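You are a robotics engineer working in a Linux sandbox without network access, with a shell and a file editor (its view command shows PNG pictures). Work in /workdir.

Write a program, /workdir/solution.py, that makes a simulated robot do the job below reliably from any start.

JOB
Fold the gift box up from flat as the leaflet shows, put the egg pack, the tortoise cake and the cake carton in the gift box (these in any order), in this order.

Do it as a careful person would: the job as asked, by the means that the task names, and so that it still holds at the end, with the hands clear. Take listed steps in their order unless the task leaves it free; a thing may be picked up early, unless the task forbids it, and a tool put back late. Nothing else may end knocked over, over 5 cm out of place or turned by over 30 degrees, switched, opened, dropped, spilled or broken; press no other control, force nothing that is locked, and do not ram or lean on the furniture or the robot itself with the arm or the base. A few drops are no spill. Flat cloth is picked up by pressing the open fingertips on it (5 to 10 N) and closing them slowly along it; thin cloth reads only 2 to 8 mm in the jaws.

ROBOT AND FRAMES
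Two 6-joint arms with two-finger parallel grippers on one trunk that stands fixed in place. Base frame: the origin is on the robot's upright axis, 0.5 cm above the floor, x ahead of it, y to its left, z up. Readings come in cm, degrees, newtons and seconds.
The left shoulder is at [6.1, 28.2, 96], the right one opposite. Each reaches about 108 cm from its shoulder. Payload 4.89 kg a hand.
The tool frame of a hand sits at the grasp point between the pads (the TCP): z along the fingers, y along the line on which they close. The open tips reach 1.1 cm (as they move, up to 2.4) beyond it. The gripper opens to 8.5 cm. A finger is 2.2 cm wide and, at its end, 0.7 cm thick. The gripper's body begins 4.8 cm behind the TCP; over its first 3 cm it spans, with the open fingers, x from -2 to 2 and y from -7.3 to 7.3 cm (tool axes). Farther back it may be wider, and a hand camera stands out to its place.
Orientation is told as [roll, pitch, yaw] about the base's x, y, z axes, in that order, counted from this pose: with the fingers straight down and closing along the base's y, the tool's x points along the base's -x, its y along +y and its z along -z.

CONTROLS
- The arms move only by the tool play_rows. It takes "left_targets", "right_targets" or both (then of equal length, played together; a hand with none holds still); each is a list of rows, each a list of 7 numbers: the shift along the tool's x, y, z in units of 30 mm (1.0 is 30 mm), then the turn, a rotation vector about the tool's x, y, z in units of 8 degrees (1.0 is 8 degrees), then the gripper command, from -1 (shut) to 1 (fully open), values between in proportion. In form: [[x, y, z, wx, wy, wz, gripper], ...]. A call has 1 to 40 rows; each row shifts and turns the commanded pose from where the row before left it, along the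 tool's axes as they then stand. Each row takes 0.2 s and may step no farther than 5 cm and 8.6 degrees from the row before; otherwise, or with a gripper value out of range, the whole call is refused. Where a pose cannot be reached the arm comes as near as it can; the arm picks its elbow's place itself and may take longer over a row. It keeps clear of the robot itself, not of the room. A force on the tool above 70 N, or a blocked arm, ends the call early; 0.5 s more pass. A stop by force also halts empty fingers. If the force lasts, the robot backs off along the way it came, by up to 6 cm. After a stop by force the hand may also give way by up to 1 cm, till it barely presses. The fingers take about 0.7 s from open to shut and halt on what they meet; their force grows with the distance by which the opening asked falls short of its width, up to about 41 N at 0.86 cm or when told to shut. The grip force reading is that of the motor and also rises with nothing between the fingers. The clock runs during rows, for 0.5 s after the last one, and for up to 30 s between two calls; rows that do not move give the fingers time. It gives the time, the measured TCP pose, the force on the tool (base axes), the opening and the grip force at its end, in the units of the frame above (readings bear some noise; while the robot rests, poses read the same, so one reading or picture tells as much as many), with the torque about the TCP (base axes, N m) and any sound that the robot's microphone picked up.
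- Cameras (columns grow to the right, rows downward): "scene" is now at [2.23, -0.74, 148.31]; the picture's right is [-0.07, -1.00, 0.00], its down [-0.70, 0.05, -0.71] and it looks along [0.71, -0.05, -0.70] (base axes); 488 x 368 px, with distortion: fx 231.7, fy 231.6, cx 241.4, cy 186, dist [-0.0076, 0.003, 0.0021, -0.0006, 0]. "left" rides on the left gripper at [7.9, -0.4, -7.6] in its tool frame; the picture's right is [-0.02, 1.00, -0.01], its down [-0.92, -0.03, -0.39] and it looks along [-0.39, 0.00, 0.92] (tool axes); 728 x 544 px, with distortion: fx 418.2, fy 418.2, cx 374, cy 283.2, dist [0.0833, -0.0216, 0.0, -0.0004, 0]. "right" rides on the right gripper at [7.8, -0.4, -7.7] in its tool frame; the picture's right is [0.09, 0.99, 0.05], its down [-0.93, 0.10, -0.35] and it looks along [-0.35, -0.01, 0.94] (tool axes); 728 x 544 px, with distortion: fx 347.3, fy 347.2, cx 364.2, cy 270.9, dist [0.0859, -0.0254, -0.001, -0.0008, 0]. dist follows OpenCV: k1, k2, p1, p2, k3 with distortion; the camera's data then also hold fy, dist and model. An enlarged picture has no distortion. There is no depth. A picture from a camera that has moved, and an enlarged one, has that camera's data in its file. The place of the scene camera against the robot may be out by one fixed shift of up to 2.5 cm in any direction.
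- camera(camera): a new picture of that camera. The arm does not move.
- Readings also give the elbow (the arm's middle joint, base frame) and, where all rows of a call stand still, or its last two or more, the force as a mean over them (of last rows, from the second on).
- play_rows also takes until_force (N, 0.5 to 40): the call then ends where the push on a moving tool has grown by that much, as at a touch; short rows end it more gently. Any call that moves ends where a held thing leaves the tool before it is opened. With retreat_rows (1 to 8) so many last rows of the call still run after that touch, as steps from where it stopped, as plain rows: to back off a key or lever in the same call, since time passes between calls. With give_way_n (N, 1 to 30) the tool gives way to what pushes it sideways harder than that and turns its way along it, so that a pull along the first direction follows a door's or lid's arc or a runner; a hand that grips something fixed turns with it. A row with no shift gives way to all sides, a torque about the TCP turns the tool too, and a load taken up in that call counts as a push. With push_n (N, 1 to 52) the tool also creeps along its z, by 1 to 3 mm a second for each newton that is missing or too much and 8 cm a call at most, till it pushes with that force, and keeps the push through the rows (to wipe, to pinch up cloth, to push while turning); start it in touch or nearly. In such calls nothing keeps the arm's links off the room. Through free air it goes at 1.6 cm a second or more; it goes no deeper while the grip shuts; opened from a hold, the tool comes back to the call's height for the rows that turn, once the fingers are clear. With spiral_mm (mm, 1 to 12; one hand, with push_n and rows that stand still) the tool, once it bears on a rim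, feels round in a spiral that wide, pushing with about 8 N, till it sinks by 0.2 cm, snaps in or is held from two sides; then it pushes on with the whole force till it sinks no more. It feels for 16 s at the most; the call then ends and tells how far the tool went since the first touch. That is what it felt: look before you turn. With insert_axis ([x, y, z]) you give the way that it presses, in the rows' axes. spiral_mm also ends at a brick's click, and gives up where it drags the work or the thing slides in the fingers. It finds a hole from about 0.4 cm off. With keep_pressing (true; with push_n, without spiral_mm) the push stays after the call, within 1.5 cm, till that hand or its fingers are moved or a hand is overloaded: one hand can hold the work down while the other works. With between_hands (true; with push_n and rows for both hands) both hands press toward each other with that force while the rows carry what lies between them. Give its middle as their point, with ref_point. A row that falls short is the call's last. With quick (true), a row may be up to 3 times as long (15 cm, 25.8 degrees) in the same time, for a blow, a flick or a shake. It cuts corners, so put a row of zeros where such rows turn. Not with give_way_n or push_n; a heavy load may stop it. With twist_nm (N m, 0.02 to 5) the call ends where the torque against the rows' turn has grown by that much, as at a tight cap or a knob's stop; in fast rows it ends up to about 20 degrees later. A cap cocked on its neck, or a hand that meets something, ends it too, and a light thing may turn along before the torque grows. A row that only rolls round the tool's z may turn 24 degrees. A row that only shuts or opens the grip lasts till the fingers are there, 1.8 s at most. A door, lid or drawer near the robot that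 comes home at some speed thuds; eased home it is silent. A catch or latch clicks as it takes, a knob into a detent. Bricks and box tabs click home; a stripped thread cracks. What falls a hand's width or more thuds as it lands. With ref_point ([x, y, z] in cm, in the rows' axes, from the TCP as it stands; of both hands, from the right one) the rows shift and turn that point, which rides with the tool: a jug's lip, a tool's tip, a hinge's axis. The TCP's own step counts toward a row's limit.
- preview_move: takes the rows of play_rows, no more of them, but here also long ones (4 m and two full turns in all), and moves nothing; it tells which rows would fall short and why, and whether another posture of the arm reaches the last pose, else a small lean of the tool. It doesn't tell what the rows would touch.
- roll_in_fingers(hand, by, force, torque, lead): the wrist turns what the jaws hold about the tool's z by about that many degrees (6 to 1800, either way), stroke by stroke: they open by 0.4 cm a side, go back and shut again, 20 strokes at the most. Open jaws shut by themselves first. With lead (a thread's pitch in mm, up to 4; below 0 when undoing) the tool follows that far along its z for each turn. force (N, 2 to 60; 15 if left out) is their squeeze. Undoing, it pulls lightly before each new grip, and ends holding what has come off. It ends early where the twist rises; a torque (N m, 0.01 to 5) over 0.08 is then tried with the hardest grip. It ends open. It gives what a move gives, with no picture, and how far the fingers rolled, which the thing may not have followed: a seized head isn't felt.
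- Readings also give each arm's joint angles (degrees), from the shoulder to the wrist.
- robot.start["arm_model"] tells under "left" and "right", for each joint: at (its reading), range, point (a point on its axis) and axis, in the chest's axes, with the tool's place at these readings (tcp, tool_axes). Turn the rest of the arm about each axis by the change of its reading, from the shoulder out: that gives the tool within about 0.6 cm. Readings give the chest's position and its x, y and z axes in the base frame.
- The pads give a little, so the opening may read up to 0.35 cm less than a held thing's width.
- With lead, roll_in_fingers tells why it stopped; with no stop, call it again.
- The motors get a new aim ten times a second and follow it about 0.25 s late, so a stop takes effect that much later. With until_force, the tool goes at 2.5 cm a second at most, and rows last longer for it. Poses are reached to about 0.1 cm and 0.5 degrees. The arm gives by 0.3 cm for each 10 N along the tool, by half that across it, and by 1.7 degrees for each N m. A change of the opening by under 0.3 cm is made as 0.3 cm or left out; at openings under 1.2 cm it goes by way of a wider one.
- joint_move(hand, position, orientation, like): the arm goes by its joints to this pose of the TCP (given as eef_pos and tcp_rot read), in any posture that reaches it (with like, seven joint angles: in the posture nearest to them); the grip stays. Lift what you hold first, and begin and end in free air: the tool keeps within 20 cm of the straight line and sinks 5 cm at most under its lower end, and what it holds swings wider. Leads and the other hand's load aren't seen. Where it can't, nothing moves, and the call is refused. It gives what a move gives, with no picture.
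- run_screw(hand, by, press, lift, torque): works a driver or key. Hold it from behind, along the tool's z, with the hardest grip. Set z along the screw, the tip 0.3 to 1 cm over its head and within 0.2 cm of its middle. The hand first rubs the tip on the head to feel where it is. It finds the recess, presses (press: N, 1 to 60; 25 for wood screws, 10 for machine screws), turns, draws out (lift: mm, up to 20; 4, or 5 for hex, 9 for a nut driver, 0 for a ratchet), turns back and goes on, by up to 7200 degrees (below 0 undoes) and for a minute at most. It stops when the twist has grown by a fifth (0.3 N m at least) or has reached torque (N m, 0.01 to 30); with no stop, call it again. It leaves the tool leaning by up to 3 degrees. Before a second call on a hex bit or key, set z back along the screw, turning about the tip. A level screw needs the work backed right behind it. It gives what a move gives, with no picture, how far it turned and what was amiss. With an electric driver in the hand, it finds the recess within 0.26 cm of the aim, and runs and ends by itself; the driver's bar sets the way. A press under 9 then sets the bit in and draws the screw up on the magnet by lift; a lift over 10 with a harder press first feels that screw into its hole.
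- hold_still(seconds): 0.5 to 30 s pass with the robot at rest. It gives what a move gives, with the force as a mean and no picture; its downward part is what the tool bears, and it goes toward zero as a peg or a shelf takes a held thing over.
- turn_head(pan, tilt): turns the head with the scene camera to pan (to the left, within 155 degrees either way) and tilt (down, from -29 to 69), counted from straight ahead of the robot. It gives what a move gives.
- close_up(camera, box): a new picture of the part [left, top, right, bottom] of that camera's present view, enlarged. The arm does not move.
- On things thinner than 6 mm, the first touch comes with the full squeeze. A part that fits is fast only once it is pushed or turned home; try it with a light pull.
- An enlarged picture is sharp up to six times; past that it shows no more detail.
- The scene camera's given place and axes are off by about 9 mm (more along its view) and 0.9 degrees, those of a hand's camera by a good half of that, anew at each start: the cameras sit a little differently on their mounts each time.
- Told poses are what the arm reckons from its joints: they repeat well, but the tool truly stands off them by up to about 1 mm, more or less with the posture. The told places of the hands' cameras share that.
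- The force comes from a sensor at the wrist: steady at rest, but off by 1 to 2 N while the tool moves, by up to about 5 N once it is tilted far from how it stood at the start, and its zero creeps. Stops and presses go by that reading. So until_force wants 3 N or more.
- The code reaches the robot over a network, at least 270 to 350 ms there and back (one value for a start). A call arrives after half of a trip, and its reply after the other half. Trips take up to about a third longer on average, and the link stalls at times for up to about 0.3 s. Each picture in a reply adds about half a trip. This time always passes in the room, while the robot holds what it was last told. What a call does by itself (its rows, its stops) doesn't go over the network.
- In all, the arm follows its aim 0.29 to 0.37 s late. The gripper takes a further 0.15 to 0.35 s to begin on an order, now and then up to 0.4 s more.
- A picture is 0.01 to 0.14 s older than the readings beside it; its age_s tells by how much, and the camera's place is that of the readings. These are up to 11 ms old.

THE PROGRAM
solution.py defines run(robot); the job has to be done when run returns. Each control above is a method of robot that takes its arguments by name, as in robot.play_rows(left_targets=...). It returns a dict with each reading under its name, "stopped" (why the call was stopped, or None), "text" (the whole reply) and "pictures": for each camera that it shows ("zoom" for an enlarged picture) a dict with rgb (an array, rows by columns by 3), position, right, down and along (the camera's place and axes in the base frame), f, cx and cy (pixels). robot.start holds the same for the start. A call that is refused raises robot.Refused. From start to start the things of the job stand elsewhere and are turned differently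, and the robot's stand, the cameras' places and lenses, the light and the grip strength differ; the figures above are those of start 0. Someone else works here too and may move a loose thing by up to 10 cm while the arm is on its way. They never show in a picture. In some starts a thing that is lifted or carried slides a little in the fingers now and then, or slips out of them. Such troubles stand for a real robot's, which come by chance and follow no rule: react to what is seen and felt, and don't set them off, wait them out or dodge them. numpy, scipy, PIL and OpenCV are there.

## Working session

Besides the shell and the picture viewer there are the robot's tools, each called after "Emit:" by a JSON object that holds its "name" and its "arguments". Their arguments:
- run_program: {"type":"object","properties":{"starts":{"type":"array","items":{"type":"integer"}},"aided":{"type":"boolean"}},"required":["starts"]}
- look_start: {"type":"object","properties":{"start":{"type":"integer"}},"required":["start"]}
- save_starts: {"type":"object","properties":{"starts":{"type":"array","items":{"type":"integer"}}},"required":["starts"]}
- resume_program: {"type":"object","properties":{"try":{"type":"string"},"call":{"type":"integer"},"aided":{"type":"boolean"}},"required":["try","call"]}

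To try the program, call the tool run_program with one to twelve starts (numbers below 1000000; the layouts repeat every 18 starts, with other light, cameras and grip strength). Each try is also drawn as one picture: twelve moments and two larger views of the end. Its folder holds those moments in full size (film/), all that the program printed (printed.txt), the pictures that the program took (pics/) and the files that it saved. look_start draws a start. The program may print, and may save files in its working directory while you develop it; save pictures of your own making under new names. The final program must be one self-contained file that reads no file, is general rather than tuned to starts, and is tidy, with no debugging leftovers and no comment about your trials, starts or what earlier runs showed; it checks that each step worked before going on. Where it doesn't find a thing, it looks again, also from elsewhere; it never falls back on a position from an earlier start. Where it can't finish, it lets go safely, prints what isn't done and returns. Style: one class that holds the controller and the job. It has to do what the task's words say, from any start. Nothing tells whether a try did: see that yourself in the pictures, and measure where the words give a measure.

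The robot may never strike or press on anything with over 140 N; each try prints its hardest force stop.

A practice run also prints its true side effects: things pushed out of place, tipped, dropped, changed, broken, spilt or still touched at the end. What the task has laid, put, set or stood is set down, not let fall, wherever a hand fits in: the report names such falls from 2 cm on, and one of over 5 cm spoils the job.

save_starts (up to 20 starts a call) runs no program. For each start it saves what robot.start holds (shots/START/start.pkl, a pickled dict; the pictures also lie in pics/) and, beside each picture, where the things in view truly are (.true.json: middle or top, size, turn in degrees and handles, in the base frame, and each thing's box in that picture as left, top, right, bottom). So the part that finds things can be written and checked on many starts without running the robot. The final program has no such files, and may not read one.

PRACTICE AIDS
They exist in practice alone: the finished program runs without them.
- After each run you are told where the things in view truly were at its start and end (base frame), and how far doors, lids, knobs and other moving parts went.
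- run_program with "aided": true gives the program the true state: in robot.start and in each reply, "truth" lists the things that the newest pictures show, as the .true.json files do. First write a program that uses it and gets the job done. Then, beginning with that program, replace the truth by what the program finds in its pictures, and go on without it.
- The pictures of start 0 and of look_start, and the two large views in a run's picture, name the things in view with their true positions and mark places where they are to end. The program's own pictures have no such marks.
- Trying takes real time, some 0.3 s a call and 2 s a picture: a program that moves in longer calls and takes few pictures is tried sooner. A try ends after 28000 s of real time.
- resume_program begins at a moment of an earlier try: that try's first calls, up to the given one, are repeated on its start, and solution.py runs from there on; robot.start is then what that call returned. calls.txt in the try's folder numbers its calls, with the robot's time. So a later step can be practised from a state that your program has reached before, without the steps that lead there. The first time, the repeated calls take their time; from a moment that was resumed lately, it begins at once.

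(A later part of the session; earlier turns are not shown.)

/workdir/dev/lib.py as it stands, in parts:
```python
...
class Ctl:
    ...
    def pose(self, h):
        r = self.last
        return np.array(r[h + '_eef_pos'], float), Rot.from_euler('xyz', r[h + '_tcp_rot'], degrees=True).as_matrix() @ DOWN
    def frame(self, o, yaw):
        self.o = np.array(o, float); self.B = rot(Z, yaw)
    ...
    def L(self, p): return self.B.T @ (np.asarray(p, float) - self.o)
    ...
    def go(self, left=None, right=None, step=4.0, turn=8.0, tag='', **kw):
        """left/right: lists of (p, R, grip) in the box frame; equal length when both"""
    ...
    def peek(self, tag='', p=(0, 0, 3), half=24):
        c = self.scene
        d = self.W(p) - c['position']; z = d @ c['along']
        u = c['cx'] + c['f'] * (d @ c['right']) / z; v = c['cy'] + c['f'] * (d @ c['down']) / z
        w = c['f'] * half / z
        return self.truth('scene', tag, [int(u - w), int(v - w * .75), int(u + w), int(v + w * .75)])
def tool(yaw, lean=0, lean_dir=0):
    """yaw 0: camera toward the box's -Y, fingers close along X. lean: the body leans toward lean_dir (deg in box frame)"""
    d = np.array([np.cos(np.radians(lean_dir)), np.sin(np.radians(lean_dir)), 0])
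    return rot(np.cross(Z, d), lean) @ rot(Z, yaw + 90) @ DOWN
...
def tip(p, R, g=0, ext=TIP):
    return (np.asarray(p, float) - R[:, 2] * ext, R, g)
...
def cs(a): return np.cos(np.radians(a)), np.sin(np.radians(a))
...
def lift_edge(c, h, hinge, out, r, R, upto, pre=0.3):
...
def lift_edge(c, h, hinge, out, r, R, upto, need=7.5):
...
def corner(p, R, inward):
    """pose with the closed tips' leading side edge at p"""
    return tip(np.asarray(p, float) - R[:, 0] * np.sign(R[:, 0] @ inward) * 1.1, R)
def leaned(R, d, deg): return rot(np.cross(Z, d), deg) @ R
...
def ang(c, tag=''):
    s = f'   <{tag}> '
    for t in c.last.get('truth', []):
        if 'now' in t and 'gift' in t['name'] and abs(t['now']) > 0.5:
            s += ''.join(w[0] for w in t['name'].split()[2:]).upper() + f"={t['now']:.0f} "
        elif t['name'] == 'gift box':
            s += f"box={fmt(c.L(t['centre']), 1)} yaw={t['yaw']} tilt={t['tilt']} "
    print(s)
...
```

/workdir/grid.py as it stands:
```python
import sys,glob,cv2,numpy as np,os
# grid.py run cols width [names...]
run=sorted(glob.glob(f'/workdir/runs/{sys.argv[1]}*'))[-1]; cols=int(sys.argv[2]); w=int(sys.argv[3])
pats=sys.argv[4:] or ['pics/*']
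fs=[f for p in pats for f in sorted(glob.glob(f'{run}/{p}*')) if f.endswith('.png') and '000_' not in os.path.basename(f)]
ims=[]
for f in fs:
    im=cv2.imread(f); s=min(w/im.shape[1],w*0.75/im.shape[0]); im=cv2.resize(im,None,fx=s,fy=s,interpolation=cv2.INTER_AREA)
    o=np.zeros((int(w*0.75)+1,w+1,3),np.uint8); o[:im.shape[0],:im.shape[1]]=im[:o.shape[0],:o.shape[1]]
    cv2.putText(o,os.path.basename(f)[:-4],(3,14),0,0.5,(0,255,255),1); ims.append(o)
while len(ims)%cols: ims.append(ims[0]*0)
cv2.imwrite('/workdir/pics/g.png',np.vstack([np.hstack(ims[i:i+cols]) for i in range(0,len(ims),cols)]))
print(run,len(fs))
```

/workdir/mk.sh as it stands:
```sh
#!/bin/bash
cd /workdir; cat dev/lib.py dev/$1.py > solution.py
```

View /workdir/pics/g.png

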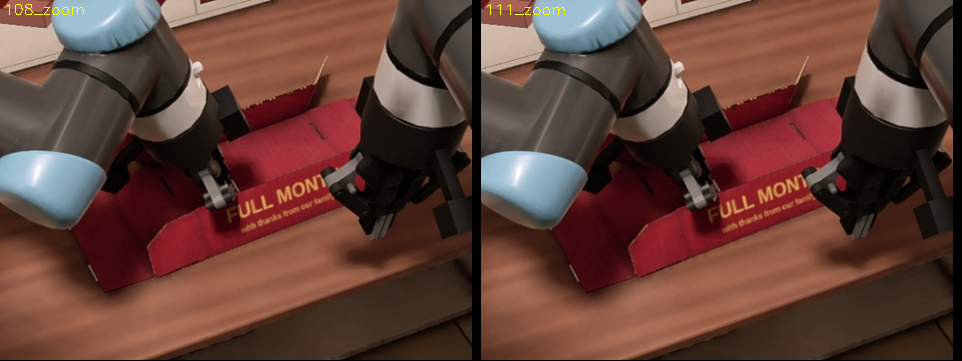

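```bash
cd /workdir; cat >> dev/lib.py <<'EOF'
def hold(c, h, p, R, n=35):
    P, Q = c.pose(h); c.cmd[h] = (P, Q); q = c.L(P)
    c.go(**{h: [(q + Z * max(0, 9 - q[2]), None, 0), tip((p[0], p[1], 7), R), tip((p[0], p[1], 0.8), R)]})
    c.go(**{h: [(None, None, None)] * 5}, push_n=n, keep_pressing=True, insert_axis=list(R.T @ -Z), tag='press')
def reframe(c):
    th = {t['name']: t for t in c.last['truth']}
    b = th['gift box']; yaw = b['yaw']
    c.frame([*b['centre'][:2], c.o[2]], yaw)
def wait(c, t):
    c.last = c.robot.hold_still(seconds=t)
def wall(c, h, x, x2, sy, R, over):
    out = Y * sy
    o = lift_edge(c, h, (x, sy * 6.36, 0), out, 5.15, R, 50)
    reframe(c)
    o = np.array([x2, sy * 6.36, 0.09])
    d = lambda a: out * cs(a)[0] + Z * cs(a)[1]
    Q = leaned(R, out, 10)
    path = [corner(o + out * 5.8 + Z * 2.5, Q, -out), corner(o + out * 5.8 + Z * 0.7, Q, -out)] + [corner(o + 5.2 * d(a) - Z * 1.3, Q, -out) for a in range(25, 81, 5)] + [corner(o + 4.0 * d(a) - d(a + 90) * 0.09, Q, -out) for a in np.linspace(88, over, 9)]
    c.go(**{h: path}, tag='over'); wait(c, 8); ang(c)
    c.go(**{h: [corner(o + 4.0 * d(a), Q, -out) for a in (135, 120, 105, 90, 75)] + [corner(o + out * 1.5 + Z * 7, R, -out)]}); ang(c)
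def ear(c, h, sx, sy, R, over):
    o = np.array([sx * 9.35, sy * 6.4, 2.2])
    def at(a):
        d = X * sx * cs(a)[0] - Y * sy * cs(a)[1]; n = X * sx * cs(a)[1] + Y * sy * cs(a)[0]
        nx, ny = abs(n @ R[:, 0]), abs(n @ R[:, 1])
        return tip(o + d * 4.0 + n * (0.09 + max(nx * 1.1 + ny * 0.6, nx * 0.75 + ny * 1.3)), R)
    p, _, _ = at(-25)
    c.go(**{h: [(p + Z * 4.5, R, 0), (p, R, 0)] + [at(a) for a in np.linspace(-10, over, 14)]}, tag='ear'); wait(c, 8); ang(c)
    p, _, _ = at(70)
    c.go(**{h: [at(130), at(110), at(90), at(70), (p + Z * 4.5, R, 0)]}); ang(c)
def flap(c, h, sx, R):
    out = X * sx
    lift_edge(c, h, (sx * 15.0, 0, 0), out, 5.35, R, 85, need=6)
EOF
cat > dev/e10.py <<'EOF'
def run(robot):
    c = Ctl(robot); c.scene = robot.start['pictures']['scene']
    c.frame([59.8, -19.8, 74.3], -82.8)
    RL = tool(-90, 25, 180); RR = tool(0)
    c.go(right=[tip((5, -13, 25), RR)])
    hold(c, 'left', (-3, 3), RL)
    wall(c, 'right', -3, 3, -1, RR, 150)
    c.go(right=[tip((8, 0, 8), RR), tip((8, 13, 8), RR)])
    hold(c, 'left', (-3, -2), RL)
    wall(c, 'right', -3, 3, 1, RR, 150)
    c.peek(); reframe(c)
    ear(c, 'right', 1, 1, RR, 150)
    ear(c, 'right', 1, -1, RR, 150)
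    c.go(right=[tip((22, 0, 10), tool(90))])
    c.peek(); reframe(c)
    hold(c, 'left', (-4, 0), RL)
    flap(c, 'right', 1, tool(90))
    c.peek()
EOF
./mk.sh e10
```

```text
(no output)
```

Emit:
{"name": "run_program", "arguments": {"starts": [17], "aided": true}}

```text
start 17: the program ran to its end; ended at 212 s after 93 calls; force stops 1, the hardest at 70 N; side effects: month box is still touched; picture: runs/018_start17/film.png
truly, at the start (base frame, cm): gift box middle [59.8, -19.8, 74.4], turned -83.0 degrees; egg pack middle [66.4, 16.6, 77.4], turned -122.0 degrees; gift box inside top [60.2, -19.8, 74.5], turned -83.0 degrees; tortoise cake middle [56.6, 16.1, 76.0], turned 60.0 degrees; cake carton middle [47.8, 18.0, 76.8], turned -171.0 degrees; sweets tray middle [57.0, 17.0, 75.0], turned -100.0 degrees; gift box front wall middle [51.0, -21.0, 74.4], turned to 0.0 degrees (shut 90.0, open 0.0); gift box right front ear middle [52.7, -33.0, 74.4], turned to 0.0 degrees (shut 90.0, open 0.0); gift box right outer wall middle [61.4, -31.9, 74.4], turned to 0.0 degrees (shut 90.0, open 0.0); gift box right wall top middle [61.8, -34.7, 74.4], turned to 0.0 degrees (shut 90.0, open 0.0); gift box right inner wall middle [62.1, -37.5, 74.4], turned to 0.0 degrees (shut 90.0, open 0.0); gift box left front ear middle [49.6, -8.9, 74.4], turned to 0.0 degrees (shut 90.0, open 0.0); gift box left inner wall middle [57.5, -2.1, 74.4], turned to 0.0 degrees (shut 90.0, open 0.0); gift box left outer wall middle [58.3, -7.7, 74.4], turned to 0.0 degrees (shut 90.0, open 0.0); gift box back wall middle [68.7, -18.7, 74.4], turned to 0.0 degrees (shut 90.0, open 0.0); gift box right back ear middle [70.1, -30.7, 74.4], turned to 0.0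 degrees (shut 90.0, open 0.0)
truly, at the end (base frame, cm): gift box middle [60.4, -19.8, 74.4], turned -82.0 degrees; egg pack middle [66.4, 16.6, 77.4], turned -122.0 degrees; gift box inside top [60.8, -19.8, 74.5], turned -82.0 degrees; tortoise cake middle [56.6, 16.1, 76.0], turned 60.0 degrees; cake carton middle [47.8, 18.0, 76.8], turned -171.0 degrees; gift box right inner wall middle [62.7, -36.9, 77.6], turned to 1.3 degrees (shut 90.0, open 0.0); gift box left outer wall middle [58.7, -7.8, 74.4], turned to 0.0 degrees (shut 90.0, open 0.0); gift box right wall top middle [62.3, -34.3, 76.5], turned to 1.3 degrees (shut 90.0, open 0.0); gift box front wall middle [53.7, -20.7, 77.0], turned to 82.5 degrees (shut 90.0, open 0.0); gift box back wall middle [67.0, -18.9, 77.0], turned to 81.3 degrees (shut 90.0, open 0.0); gift box left front ear middle [51.6, -8.8, 76.8], turned to -10.2 degrees (shut 90.0, open 0.0); gift box left back ear middle [65.6, -6.9, 76.8], turned to -4.7 degrees (shut 90.0, open 0.0); gift box left wall top middle [58.3, -5.0, 74.4], turned to -0.0 degrees (shut 90.0, open 0.0); gift box right outer wall middle [62.0, -31.7, 75.4], turned to 21.9 degrees (shut 90.0, open 0.0); gift box left inner wall middle [58.0, -2.2, 74.4], turned to -0.0 degrees (shut 90.0, open 0.0); gift box right front ear middle [57.8, -29.8, 77.2], turned to 86.9 degrees (shut 90.0, open 0.0)
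truly, parts that move: gift box front wall turns from 90 (shut) to 0 (open) degrees: 0 at the start, 0 to 147.5 on the way, 82.5 at the end; gift box right front ear turns from 90 (shut) to 0 (open) degrees: 0 at the start, -24 to 147 on the way, 86.9 at the end; gift box right outer wall turns from 90 (shut) to 0 (open) degrees: 0 at the start, 0 to 46.5 on the way, 21.9 at the end; gift box right wall top turns from 90 (shut) to 0 (open) degrees: 0 at the start, 0 to 10.6 on the way, 1.3 at the end; gift box right inner wall turns from 90 (shut) to 0 (open) degrees: 0 at the start, 0 to 9.9 on the way, 1.3 at the end; gift box left front ear turns from 90 (shut) to 0 (open) degrees: 0 at the start, -24 to 0 on the way, -10.2 at the end; gift box left inner wall turns from 90 (shut) to 0 (open) degrees: 0 at the start, 0 to 0 on the way, -0 at the end; gift box left outer wall turns from 90 (shut) to 0 (open) degrees: 0 at the start, 0 to 0 on the way, 0 at the end
FW=87 RFE=-10 LFE=-10 
[press]  | l p=(-4.00,-2.17,2.78) F=(-3.6,-4.6,34.1) w=0.0
[edge]  | r p=(-2.92,12.63,2.43) F=(-1.0,8.2,0.2) w=0.0
[lifted]  | r p=(-2.90,11.69,5.78) F=(1.5,7.0,3.3) w=0.0
   <> box=(0.0,0.1,0.1) yaw=-82.0 tilt=0 FW=87 BW=48 LFE=-10 RFE=-10 
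   <> box=(0.0,0.1,0.1) yaw=-82.0 tilt=0 FW=87 BW=20 LFE=-10 RFE=-10 
[over]  | r p=(2.99,4.65,4.68) F=(-0.2,3.7,6.0) w=0.0
   <> box=(0.0,0.0,0.1) yaw=-82.0 tilt=0 BW=145 FW=87 LFE=-10 RBE=-17 LBE=-17 RFE=-10 
   <> box=(0.0,0.0,0.1) yaw=-82.0 tilt=0 FW=87 BW=86 LFE=-10 RBE=-5 LBE=-5 RFE=-10 
   <> box=(0.0,0.0,0.1) yaw=-82.0 tilt=0 FW=87 BW=86 LOW=0 LFE=-10 LWT=-0 RBE=-5 LBE=-5 LIW=-0 ROW=0 RFE=-10 RWT=-0 
[ear]  | r p=(6.56,3.23,4.60) F=(0.3,-0.5,-0.2) w=0.0
   <> box=(0.0,0.0,0.1) yaw=-82.0 tilt=0 RBE=148 FW=87 BW=82 LFE=-10 RFE=-10 LBE=-5 
   <> box=(0.0,0.0,0.1) yaw=-83.0 tilt=0 FW=87 RBE=88 LFE=-10 BW=81 RFE=-10 LBE=-5 
[ear]  | r p=(6.52,-3.13,4.66) F=(0.3,0.2,-0.4) w=0.0
   <> box=(0.0,0.1,0.1) yaw=-82.0 tilt=0 RFE=147 FW=84 RBE=88 LFE=-10 BW=81 LBE=-5 
   <> box=(0.0,0.1,0.1) yaw=-82.0 tilt=0 FW=82 RFE=87 LFE=-10 RBE=88 BW=81 LBE=-5 
   <> box=(0.0,0.1,0.1) yaw=-82.0 tilt=0 FW=82 LOW=0 LFE=-10 BW=81 LWT=-0 LBE=-5 RIW=-0 RFE=87 RWT=0 LIW=-0 RBE=88 
[] STOP in row 5 (left hand): the force on the tool passed its limit at 70  | l p=(-5.03,-0.11,2.84) F=(-1.9,-0.3,1.7) w=0.0
[press]  | l p=(-5.05,-0.12,2.78) F=(-7.4,-7.0,35.9) w=0.0
[edge]  | r p=(21.29,0.13,2.41) F=(6.4,-0.2,1.0) w=0.0
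[lifted]  | r p=(17.21,0.09,6.93) F=(1.2,-1.2,0.9) w=0.0
   <> box=(-0.1,0.0,0.1) yaw=-82.0 tilt=0 RIW=10 RWT=11 ROW=39 FW=82 BW=81 RBE=88 RFE=87 LFE=-10 LBE=-5 
[edge]  | r p=(20.82,-0.04,2.49) F=(8.5,-1.8,2.4) w=0.0
[lifted]  | r p=(16.68,-0.01,6.88) F=(0.7,-1.5,1.1) w=0.0
   <> box=(-0.1,0.0,0.1) yaw=-82.0 tilt=0 RIW=7 RWT=8 ROW=45 FW=82 BW=81 RFE=87 RBE=88 LFE=-10 LBE=-5 
[edge]  | r p=(20.67,-0.02,2.44) F=(9.1,-2.4,3.0) w=0.0
[lifted]  | r p=(16.61,-0.03,6.80) F=(1.3,-1.9,1.7) w=0.0
   <> box=(-0.1,0.0,0.1) yaw=-82.0 tilt=0 RIW=7 RWT=8 ROW=46 FW=82 BW=81 RFE=87 RBE=88 LFE=-10 LBE=-5 
[edge]  | r p=(20.69,-0.01,2.54) F=(9.0,-1.9,3.5) w=0.0
[lifted]  | r p=(16.59,0.03,6.89) F=(0.9,-1.1,1.0) w=0.0
   <> box=(-0.1,0.1,0.1) yaw=-82.0 tilt=0 RIW=6 RWT=7 ROW=46 FW=82 BW=81 RBE=88 RFE=87 LFE=-10 LBE=-5 
   <> box=(-0.1,0.1,0.1) yaw=-82.0 tilt=0 RIW=1 RWT=1 FW=82 BW=81 LFE=-10 LBE=-5 ROW=22 RFE=87 
   <> box=(-0.1,0.1,0.1) yaw=-82.0 tilt=0 RIW=1 LOW=0 RWT=1 FW=82 BW=81 LFE=-10 LBE=-5 LWT=-0 ROW=22 LIW=-0 RFE=87
```

```bash
cd /workdir; python3 grid.py 0 3 480
```

```text
/workdir/runs/018_start17 3
```

View /workdir/pics/g.png

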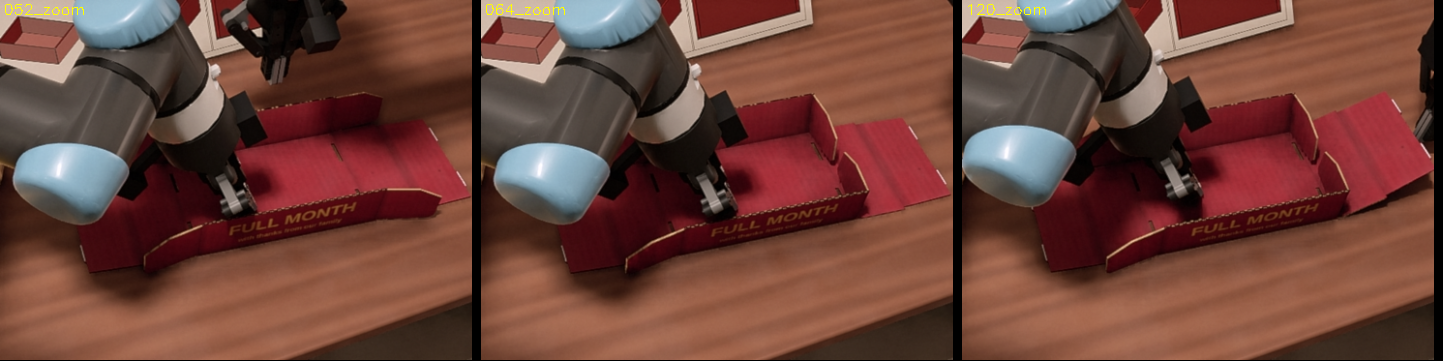

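```bash
cd /workdir && ls && cat mk.sh && cat dev/lib.py
```

```text
dev
grid.py
mk.sh
pics
runs
shots
solution.py
start0
summ.py
#!/bin/bash
cd /workdir; cat dev/lib.py dev/$1.py > solution.py
import numpy as np, time
from scipy.spatial.transform import Rotation as Rot
np.set_printoptions(precision=2, suppress=True, linewidth=200)
DOWN = np.diag([-1.0, 1.0, -1.0])
def rot(axis, deg):
    a = np.asarray(axis, float)
    return Rot.from_rotvec(a / np.linalg.norm(a) * np.radians(deg)).as_matrix()
X, Y, Z = np.eye(3)

class Ctl:
    def __init__(self, robot):
        self.robot = robot
        self.last = robot.start
        if 'left_eef_pos' not in self.last:
            self.last = robot.hold_still(seconds=0.5)
        self.cmd = {}
        self.grip = {}
        for h in ('left', 'right'):
            self.cmd[h] = self.pose(h)
            self.grip[h] = float(np.clip(self.last[h + '_grip_width'], 0, 8.5))
            if self.grip[h] < 0.3: self.grip[h] = 0
        self.o = np.zeros(3); self.B = np.eye(3)
    def pose(self, h):
        r = self.last
        return np.array(r[h + '_eef_pos'], float), Rot.from_euler('xyz', r[h + '_tcp_rot'], degrees=True).as_matrix() @ DOWN
    def frame(self, o, yaw):
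        self.o = np.array(o, float); self.B = rot(Z, yaw)
    def W(self, p): return self.o + self.B @ np.asarray(p, float)
    def L(self, p): return self.B.T @ (np.asarray(p, float) - self.o)
    def show(self, tag='', hands=('left', 'right')):
        r = self.last
        s = f"[{tag}] {'STOP ' + r['stopped'][8:75] if r['stopped'] else ''}" + ''.join(f' {k}:{v}' for k, v in r.items() if 'sound' in k or 'hear' in k or 'short' in k)
        if not tag and (not r['stopped'] or 'as was asked' in r['stopped']): return
        for h in hands:
            s += f" | {h[0]} p={fmt(self.L(r[h+'_eef_pos']), 2)} F={fmt(self.B.T @ np.array(r[h+'_contact_force']), 1)} w={r[h+'_grip_width']}"
        print(s)
    def go(self, left=None, right=None, step=4.0, turn=8.0, tag='', **kw):
        """left/right: lists of (p, R, grip) in the box frame; equal length when both"""
        paths = {h: w for h, w in (('left', left), ('right', right)) if w}
        n = len(next(iter(paths.values())))
        rows = {h: [] for h in paths}; poses = {h: [] for h in paths}
        cur = {h: (*self.cmd[h], self.grip[h]) for h in paths}
        for i in range(n):
            tg = {}; k = 1
            for h in paths:
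                p, R, g = paths[h][i]
                p0, R0, g0 = cur[h]
                p = p0 if p is None else self.W(p); R = R0 if R is None else self.B @ R; g = g0 if g is None else g
                w = Rot.from_matrix(R0.T @ R).as_rotvec()
                tg[h] = (p, R, g, w)
                k = max(k, int(np.ceil(np.linalg.norm(p - p0) / step - 1e-6)), int(np.ceil(np.degrees(np.linalg.norm(w)) / turn - 1e-6)))
            for h in paths:
                p, R, g, w = tg[h]; p0, R0, g0 = cur[h]
                for j in range(k):
                    Rj = R0 @ Rot.from_rotvec(w * j / k).as_matrix()
                    gj = g0 + (g - g0) * (j + 1) / k
                    rows[h].append([*map(float, Rj.T @ (p - p0) / k / 3.0), *map(float, np.degrees(w) / k / 8.0), float(np.clip(gj / 4.25 - 1, -1, 1))])
                    poses[h].append((p0 + (p - p0) * (j + 1) / k, R0 @ Rot.from_rotvec(w * (j + 1) / k).as_matrix(), gj))
                cur[h] = (p, R, g)
        m = len(next(iter(rows.values())))
        for a in range(0, m, 40):
            self.last = self.robot.play_rows(**{h + '_targets': rows[h][a:a + 40] for h in paths}, **kw)
            for h in paths:
                p, R, g = poses[h][min(a + 40, m) - 1]
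                self.cmd[h] = (p, R); self.grip[h] = g
            if self.last['stopped']:
                for h in paths: self.cmd[h] = self.pose(h)
                break
        self.show(tag, list(paths))
        return self.last
    def truth(self, cam='scene', tag='', box=None):
        r = self.robot.camera(camera=cam) if box is None else self.robot.close_up(camera=cam, box=box)
        s = f'   <{tag}> '
        for t in r.get('truth', []):
            if 'now' in t and 'gift' in t['name']:
                s += ''.join(w[0] for w in t['name'].split()[2:]).upper() + f"={t['now']:.0f} "
            elif t['name'] == 'gift box':
                s += f"box={fmt(self.L(t['centre']), 1)} yaw={t['yaw']} tilt={t['tilt']} "
        print(s)
        return r
    def peek(self, tag='', p=(0, 0, 3), half=24):
        c = self.scene
        d = self.W(p) - c['position']; z = d @ c['along']
        u = c['cx'] + c['f'] * (d @ c['right']) / z; v = c['cy'] + c['f'] * (d @ c['down']) / z
        w = c['f'] * half / z
        return self.truth('scene', tag, [int(u - w), int(v - w * .75), int(u + w), int(v + w * .75)])
def tool(yaw, lean=0, lean_dir=0):
    """yaw 0: camera toward the box's -Y, fingers close along X. lean: the body leans toward lean_dir (deg in box frame)"""
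    d = np.array([np.cos(np.radians(lean_dir)), np.sin(np.radians(lean_dir)), 0])
    return rot(np.cross(Z, d), lean) @ rot(Z, yaw + 90) @ DOWN
def thing(r, name):
    return next(t for t in r['truth'] if t['name'] == name)
TIP = 2.41
def tip(p, R, g=0, ext=TIP):
    return (np.asarray(p, float) - R[:, 2] * ext, R, g)
def aim(c, cam, p, half, tag=''):
    """enlarged picture of a hand camera round a box-frame point"""
    if not hasattr(c, 'mount'): c.mount = {}
    if cam not in c.mount:
        r = c.robot.camera(camera=cam); s = r['pictures'][cam]; P, R = c.pose(cam)
        c.mount[cam] = (R.T @ (s['position'] - P), R.T @ np.array([s['right'], s['down'], s['along']]).T, s['f'], s['cx'], s['cy'])
    o, A, f, cx, cy = c.mount[cam]; P, R = c.pose(cam)
    d = (R @ A).T @ (c.W(p) - P - R @ o)
    u, v = cx + f * d[0] / d[2], cy + f * d[1] / d[2]; w = f * half / d[2]
    return c.truth(cam, tag, [int(max(u - w, 0)), int(max(v - w * .75, 0)), int(min(u + w, 728)), int(min(v + w * .75, 544))])
def ext(g):
    return float(np.interp(g, [0, 1, 2, 3, 4, 5, 6, 7, 8, 8.5], [2.41, 2.42, 2.39, 2.32, 2.21, 2.05, 1.84, 1.58, 1.26, 1.08]))
def pad(p, R, g, side):
    """pose that puts the tip of one pad's face (side = +-1 along tool y) at p"""
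    return (np.asarray(p, float) - R[:, 2] * ext(g) - R[:, 1] * side * g / 2, R, g)

def fmt(v, n=2): return '(' + ','.join(f'{x:.{n}f}' for x in v) + ')'
def cs(a): return np.cos(np.radians(a)), np.sin(np.radians(a))
def hold(c, h, p, R, n=25):
    c.go(**{h: [tip((p[0], p[1], 12), R), tip((p[0], p[1], 1.0), R)]})
    c.go(**{h: [(None, None, None)] * 3}, push_n=n, keep_pressing=True, insert_axis=list(R.T @ -Z), tag='press')
def lift_edge(c, h, hinge, out, r, R, upto, pre=0.3):
    hinge = np.array(hinge, float); out = np.array(out, float)
    s = hinge + out * (r + 1.1 + 0.7)
    c.go(**{h: [tip(s + Z * 9, R), tip(s + Z * 0.6, R)]})
    c.go(**{h: [tip(s - Z * 0.5, R)]}, step=0.2, until_force=4, tag='table')
    p = c.L(c.cmd[h][0]) + Z * 0.03
    c.go(**{h: [(p - out * 1.5, None, None)]}, step=0.15, until_force=6, tag='edge')
    p = c.L(c.cmd[h][0])
    o = p - out * r
    path = [(p - out * pre, None, None)] * 2 + [(o + (r - pre) * (out * cs(a)[0] + Z * cs(a)[1]), None, None) for a in np.arange(5, upto + 0.1, 5)]
    c.go(**{h: path}, tag='lifted')
    return o
def lift_edge(c, h, hinge, out, r, R, upto, need=7.5):
    hinge = np.array(hinge, float); out = np.array(out, float)
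    s = hinge + out * (r + 1.1 + 0.5)
    c.go(**{h: [tip(s + Z * 9, R), tip(s + Z * 0.6, R)]})
    f0 = c.B.T @ c.last[h + '_contact_force']
    c.go(**{h: [tip(s - Z * 0.5, R)]}, step=0.2, until_force=4, tag='table')
    p = c.L(c.cmd[h][0]) + Z * 0.02 - out * 0.2
    for i in range(10):
        p = p - out * 0.15
        c.go(**{h: [(p, None, None)]}, step=0.15, tag='in')
        if (c.B.T @ c.last[h + '_contact_force'] - f0) @ out > need: break
    q = c.L(c.pose(h)[0]); pre = (q - p) @ out + 0.05
    o = p - out * (r - pre)
    print('pre', pre, 'o', o)
    path = [(o + (r - pre) * (out * cs(a)[0] + Z * cs(a)[1]), None, None) for a in np.arange(5, upto + 0.1, 5)]
    c.go(**{h: path}, tag='lifted')
    return o
def hold(c, h, p, R, n=35):
    c.go(**{h: [tip((p[0], p[1], 12), R), tip((p[0], p[1], 0.8), R)]})
    c.go(**{h: [(None, None, None)] * 5}, push_n=n, keep_pressing=True, insert_axis=list(R.T @ -Z), tag='press')
def force(c, h): return c.B.T @ c.last[h + '_contact_force']
def lift_edge(c, h, hinge, out, r, R, upto, need=7.0, z0=9):
    hinge = np.array(hinge, float); out = np.array(out, float)
    s = hinge + out * (r + 1.1 + 0.6)
    c.go(**{h: [tip(s + Z * z0, R)]})
    for attempt in range(3):
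        c.go(**{h: [tip(s + Z * 1.5, R), tip(s + Z * 0.5, R)]})
        f0 = force(c, h)
        c.go(**{h: [tip(s - Z * 0.5, R)]}, step=0.2, until_force=4, tag='table')
        p = c.L(c.cmd[h][0]) - Z * 0.03 - out * 0.2
        for i in range(12):
            p = p - out * 0.15
            c.go(**{h: [(p, None, None)]}, step=0.15)
            if (force(c, h) - f0) @ out > need: break
        c.show('edge', [h])
        q = c.L(c.pose(h)[0]); pre = (q - p) @ out + 0.05
        o = p - out * (r - pre)
        arc = lambda a: (o + (r - pre) * (out * cs(a)[0] + Z * cs(a)[1]), None, None)
        c.go(**{h: [arc(a) for a in (2, 4, 7, 11, 15)]}, tag='15')
        if (force(c, h) - f0) @ out > need * 0.5: break
    c.go(**{h: [arc(a) for a in np.arange(20, upto + 0.1, 5)]}, tag='lifted')
    return o
def corner(p, R, inward):
    """pose with the closed tips' leading side edge at p"""
    return tip(np.asarray(p, float) - R[:, 0] * np.sign(R[:, 0] @ inward) * 1.1, R)
def leaned(R, d, deg): return rot(np.cross(Z, d), deg) @ R
def lift_edge(c, h, hinge, out, r, R, upto, need=7.0, z0=9, maxlean=20):
    hinge = np.array(hinge, float); out = np.array(out, float)
    s = hinge + out * (r + 0.6)
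    c.go(**{h: [corner(s + Z * z0, R, -out)]})
    for attempt in range(4):
        c.go(**{h: [corner(s + Z * 3, R, -out), corner(s + Z * 0.5, R, -out)]})
        f0 = force(c, h)
        c.go(**{h: [corner(s - Z * 0.5, R, -out)]}, step=0.2, until_force=4)
        p = c.L(c.cmd[h][0]) - Z * 0.03 - out * 0.3
        for i in range(12):
            p = p - out * 0.15
            c.go(**{h: [(p, None, None)]}, step=0.15)
            if (force(c, h) - f0) @ out > need: break
        c.show('edge', [h])
        q = c.L(c.pose(h)[0]); pre = (q - p) @ out + 0.05
        o = p - Z * TIP - out * (1.1 + r - pre)
        arc = lambda a: corner(o + (r - pre) * (out * cs(a)[0] + Z * cs(a)[1]), leaned(R, out, min(a, maxlean)), -out)
        c.go(**{h: [arc(a) for a in (2, 4, 7, 11, *np.arange(15, upto + 0.1, 5))]}, tag='lifted')
        ang(c)
        if np.linalg.norm(force(c, h) - f0) > need * 0.4: break
    c.go(**{h: [corner(o + (r + 0.5) * (out * cs(upto - 5)[0] + Z * cs(upto - 5)[1]), leaned(R, out, maxlean), -out), corner(o + out * (r + 0.8) + Z * 2.5, leaned(R, out, 10), -out)]}, step=1)
    ang(c)
    return o
def ang(c, tag=''):
    s = f'   <{tag}> '
    for t in c.last.get('truth', []):
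        if 'now' in t and 'gift' in t['name'] and abs(t['now']) > 0.5:
            s += ''.join(w[0] for w in t['name'].split()[2:]).upper() + f"={t['now']:.0f} "
        elif t['name'] == 'gift box':
            s += f"box={fmt(c.L(t['centre']), 1)} yaw={t['yaw']} tilt={t['tilt']} "
    print(s)
def wall(c, h, x, sy, R, over):
    out = Y * sy
    o = lift_edge(c, h, (x, sy * 6.36, 0), out, 5.15, R, 45)
    o[2] = 0
    d = lambda a: out * cs(a)[0] + Z * cs(a)[1]
    Q = leaned(R, out, 10)
    path = [corner(o + out * 5.8 + Z * 0.9, Q, -out)] + [corner(o + 5.2 * d(a) - Z * 1.3, Q, -out) for a in range(25, 81, 5)] + [corner(o + 3.9 * d(a) - d(a + 90) * 0.09, Q, -out) for a in np.linspace(88, over, 5)]
    c.go(**{h: path}, tag='over'); ang(c)
    c.go(**{h: [corner(o + 3.9 * d(a), Q, -out) for a in (95, 80, 65)] + [corner(o + out * 2 + Z * 8, R, -out)]}); ang(c)
def ear(c, h, sx, sy, R, over):
    o = np.array([sx * 9.35, sy * 6.36, 3.0])
    def at(a):
        d = X * sx * cs(a)[0] - Y * sy * cs(a)[1]; n = X * sx * cs(a)[1] + Y * sy * cs(a)[0]
        return tip(o + d * 4.0 + n * (0.09 + abs(n @ R[:, 0]) * 0.8 + abs(n @ R[:, 1]) * 1.25), R)
    p, _, _ = at(-15)
    c.go(**{h: [(p + Z * 5, R, 0), (p, R, 0)] + [at(a) for a in np.linspace(-5, over, 13)]}, tag='ear'); ang(c)
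    p, _, _ = at(75)
    c.go(**{h: [at(90), at(75), (p + Z * 5, R, 0)]}); ang(c)
import pickle
def resume(robot, start, o, yaw):
    c = Ctl(robot); c.scene = pickle.load(open(f'/workdir/shots/{start}/start.pkl', 'rb'))['pictures']['scene']
    c.frame(o, yaw)
    return c
def hold(c, h, p, R, n=35):
    P, Q = c.pose(h); c.cmd[h] = (P, Q); q = c.L(P)
    c.go(**{h: [(q + Z * max(0, 9 - q[2]), None, 0), tip((p[0], p[1], 7), R), tip((p[0], p[1], 0.8), R)]})
    c.go(**{h: [(None, None, None)] * 5}, push_n=n, keep_pressing=True, insert_axis=list(R.T @ -Z), tag='press')
def reframe(c):
    th = {t['name']: t for t in c.last['truth']}
    b = th['gift box']; yaw = b['yaw']
    c.frame([*b['centre'][:2], c.o[2]], yaw)
def wait(c, t):
    c.last = c.robot.hold_still(seconds=t)
def wall(c, h, x, x2, sy, R, over):
    out = Y * sy
    o = lift_edge(c, h, (x, sy * 6.36, 0), out, 5.15, R, 50)
    reframe(c)
    o = np.array([x2, sy * 6.36, 0.09])
    d = lambda a: out * cs(a)[0] + Z * cs(a)[1]
    Q = leaned(R, out, 10)
    path = [corner(o + out * 5.8 + Z * 2.5, Q, -out), corner(o + out * 5.8 + Z * 0.7, Q, -out)] + [corner(o + 5.2 * d(a) - Z * 1.3, Q, -out) for a in range(25, 81, 5)] + [corner(o + 4.0 * d(a) - d(a + 90) * 0.09, Q, -out) for a in np.linspace(88, over, 9)]
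    c.go(**{h: path}, tag='over'); wait(c, 8); ang(c)
    c.go(**{h: [corner(o + 4.0 * d(a), Q, -out) for a in (135, 120, 105, 90, 75)] + [corner(o + out * 1.5 + Z * 7, R, -out)]}); ang(c)
def ear(c, h, sx, sy, R, over):
    o = np.array([sx * 9.35, sy * 6.4, 2.2])
    def at(a):
        d = X * sx * cs(a)[0] - Y * sy * cs(a)[1]; n = X * sx * cs(a)[1] + Y * sy * cs(a)[0]
        nx, ny = abs(n @ R[:, 0]), abs(n @ R[:, 1])
        return tip(o + d * 4.0 + n * (0.09 + max(nx * 1.1 + ny * 0.6, nx * 0.75 + ny * 1.3)), R)
    p, _, _ = at(-25)
    c.go(**{h: [(p + Z * 4.5, R, 0), (p, R, 0)] + [at(a) for a in np.linspace(-10, over, 14)]}, tag='ear'); wait(c, 8); ang(c)
    p, _, _ = at(70)
    c.go(**{h: [at(130), at(110), at(90), at(70), (p + Z * 4.5, R, 0)]}); ang(c)
def flap(c, h, sx, R):
    out = X * sx
    lift_edge(c, h, (sx * 15.0, 0, 0), out, 5.35, R, 85, need=6)
```

```bash
cd /workdir && cat dev/e10.py && cat dev/vis.py && cat grid.py && cat summ.py && ls runs && tail -30 runs/018*/calls.txt
```

```text
def run(robot):
    c = Ctl(robot); c.scene = robot.start['pictures']['scene']
    c.frame([59.8, -19.8, 74.3], -82.8)
    RL = tool(-90, 25, 180); RR = tool(0)
    c.go(right=[tip((5, -13, 25), RR)])
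    hold(c, 'left', (-3, 3), RL)
    wall(c, 'right', -3, 3, -1, RR, 150)
    c.go(right=[tip((8, 0, 8), RR), tip((8, 13, 8), RR)])
    hold(c, 'left', (-3, -2), RL)
    wall(c, 'right', -3, 3, 1, RR, 150)
    c.peek(); reframe(c)
    ear(c, 'right', 1, 1, RR, 150)
    ear(c, 'right', 1, -1, RR, 150)
    c.go(right=[tip((22, 0, 10), tool(90))])
    c.peek(); reframe(c)
    hold(c, 'left', (-4, 0), RL)
    flap(c, 'right', 1, tool(90))
    c.peek()
import numpy as np, cv2, json
from scipy.spatial.transform import Rotation as Rot
def load(path):
    c=json.load(open(path.replace('.png','.json'))); c['rgb']=cv2.imread(path)[:,:,::-1].copy()
    for k in ('position','right','down','along'): c[k]=np.array(c[k])
    return c
def project(c,P):
    d=P-c['position']; z=d@c['along']; x=d@c['right']/z; y=d@c['down']/z
    k1,k2,p1,p2,k3=c.get('dist',[0]*5); r2=x*x+y*y; s=1+r2*(k1+r2*(k2+r2*k3))
    xd=x*s+2*p1*x*y+p2*(r2+2*x*x); yd=y*s+p1*(r2+2*y*y)+2*p2*x*y
    return np.stack([c['cx']+c['f']*xd,c['cy']+c.get('fy',c['f'])*yd],-1)
def ortho(c,o,yaw,z,hx,hy,s):
    B=Rot.from_euler('z',yaw,degrees=True).as_matrix()
    xs,ys=np.meshgrid(np.arange(-hx*s,hx*s+1)/s,-np.arange(-hy*s,hy*s+1)/s)
    P=np.stack([xs,ys,np.full_like(xs,z)],-1)@B.T+o
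    uv=project(c,P).astype(np.float32)
    return cv2.remap(c['rgb'],uv[...,0],uv[...,1],cv2.INTER_CUBIC)
import sys,glob,cv2,numpy as np,os
# grid.py run cols width [names...]
run=sorted(glob.glob(f'/workdir/runs/{sys.argv[1]}*'))[-1]; cols=int(sys.argv[2]); w=int(sys.argv[3])
pats=sys.argv[4:] or ['pics/*']
fs=[f for p in pats for f in sorted(glob.glob(f'{run}/{p}*')) if f.endswith('.png') and '000_' not in os.path.basename(f)]
ims=[]
for f in fs:
    im=cv2.imread(f); s=min(w/im.shape[1],w*0.75/im.shape[0]); im=cv2.resize(im,None,fx=s,fy=s,interpolation=cv2.INTER_AREA)
    o=np.zeros((int(w*0.75)+1,w+1,3),np.uint8); o[:im.shape[0],:im.shape[1]]=im[:o.shape[0],:o.shape[1]]
    cv2.putText(o,os.path.basename(f)[:-4],(3,14),0,0.5,(0,255,255),1); ims.append(o)
while len(ims)%cols: ims.append(ims[0]*0)
cv2.imwrite('/workdir/pics/g.png',np.vstack([np.hstack(ims[i:i+cols]) for i in range(0,len(ims),cols)]))
print(run,len(fs))
import json,glob,pickle
for s in range(18):
    th={}
    for c in ['scene','left','right']:
        for t in json.load(open(f'shots/{s}/pics/000_{c}.true.json'))['things']:
            th[t['name']]=t
    st=pickle.load(open(f'shots/{s}/start.pkl','rb'))
    print(s, st['left_eef_pos'], st['right_eef_pos'], st['head pan, tilt'], [ (c, st['pictures'][c]['rgb'].shape[:2], st['pictures'][c]['f']) for c in st['pictures']])
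    for n,t in th.items():
        if 'inside' in n or 'size' in t:
            print('    ',n,t.get('centre',t.get('top')),t.get('size'),t.get('yaw'))
        else:
            print('    ',n,t.get('pivot'))
002_start0
003_start17
004_start17
005_start17
006_start17
007_start17
008_start17
009_start17
010_start17
011_start17
012_start17
013_start17
014_start17
015_start17
016_start17
017_start17
018_start17
64 161.6 s play_rows
65 162.8 s play_rows
66 164.0 s play_rows
67 168.8 s play_rows
68 170.5 s play_rows
69 172.4 s play_rows
70 174.2 s play_rows
71 175.4 s play_rows
72 176.7 s play_rows
73 177.9 s play_rows
74 179.0 s play_rows
75 180.4 s play_rows
76 181.6 s play_rows
77 182.8 s play_rows
78 184.1 s play_rows
79 188.9 s play_rows
80 190.6 s play_rows
81 192.4 s play_rows
82 194.1 s play_rows
83 195.3 s play_rows
84 196.5 s play_rows
85 197.7 s play_rows
86 198.8 s play_rows
87 200.0 s play_rows
88 201.2 s play_rows
89 202.4 s play_rows
90 203.6 s play_rows
91 208.5 s play_rows
92 210.9 s play_rows
93 211.4 s close_up
```

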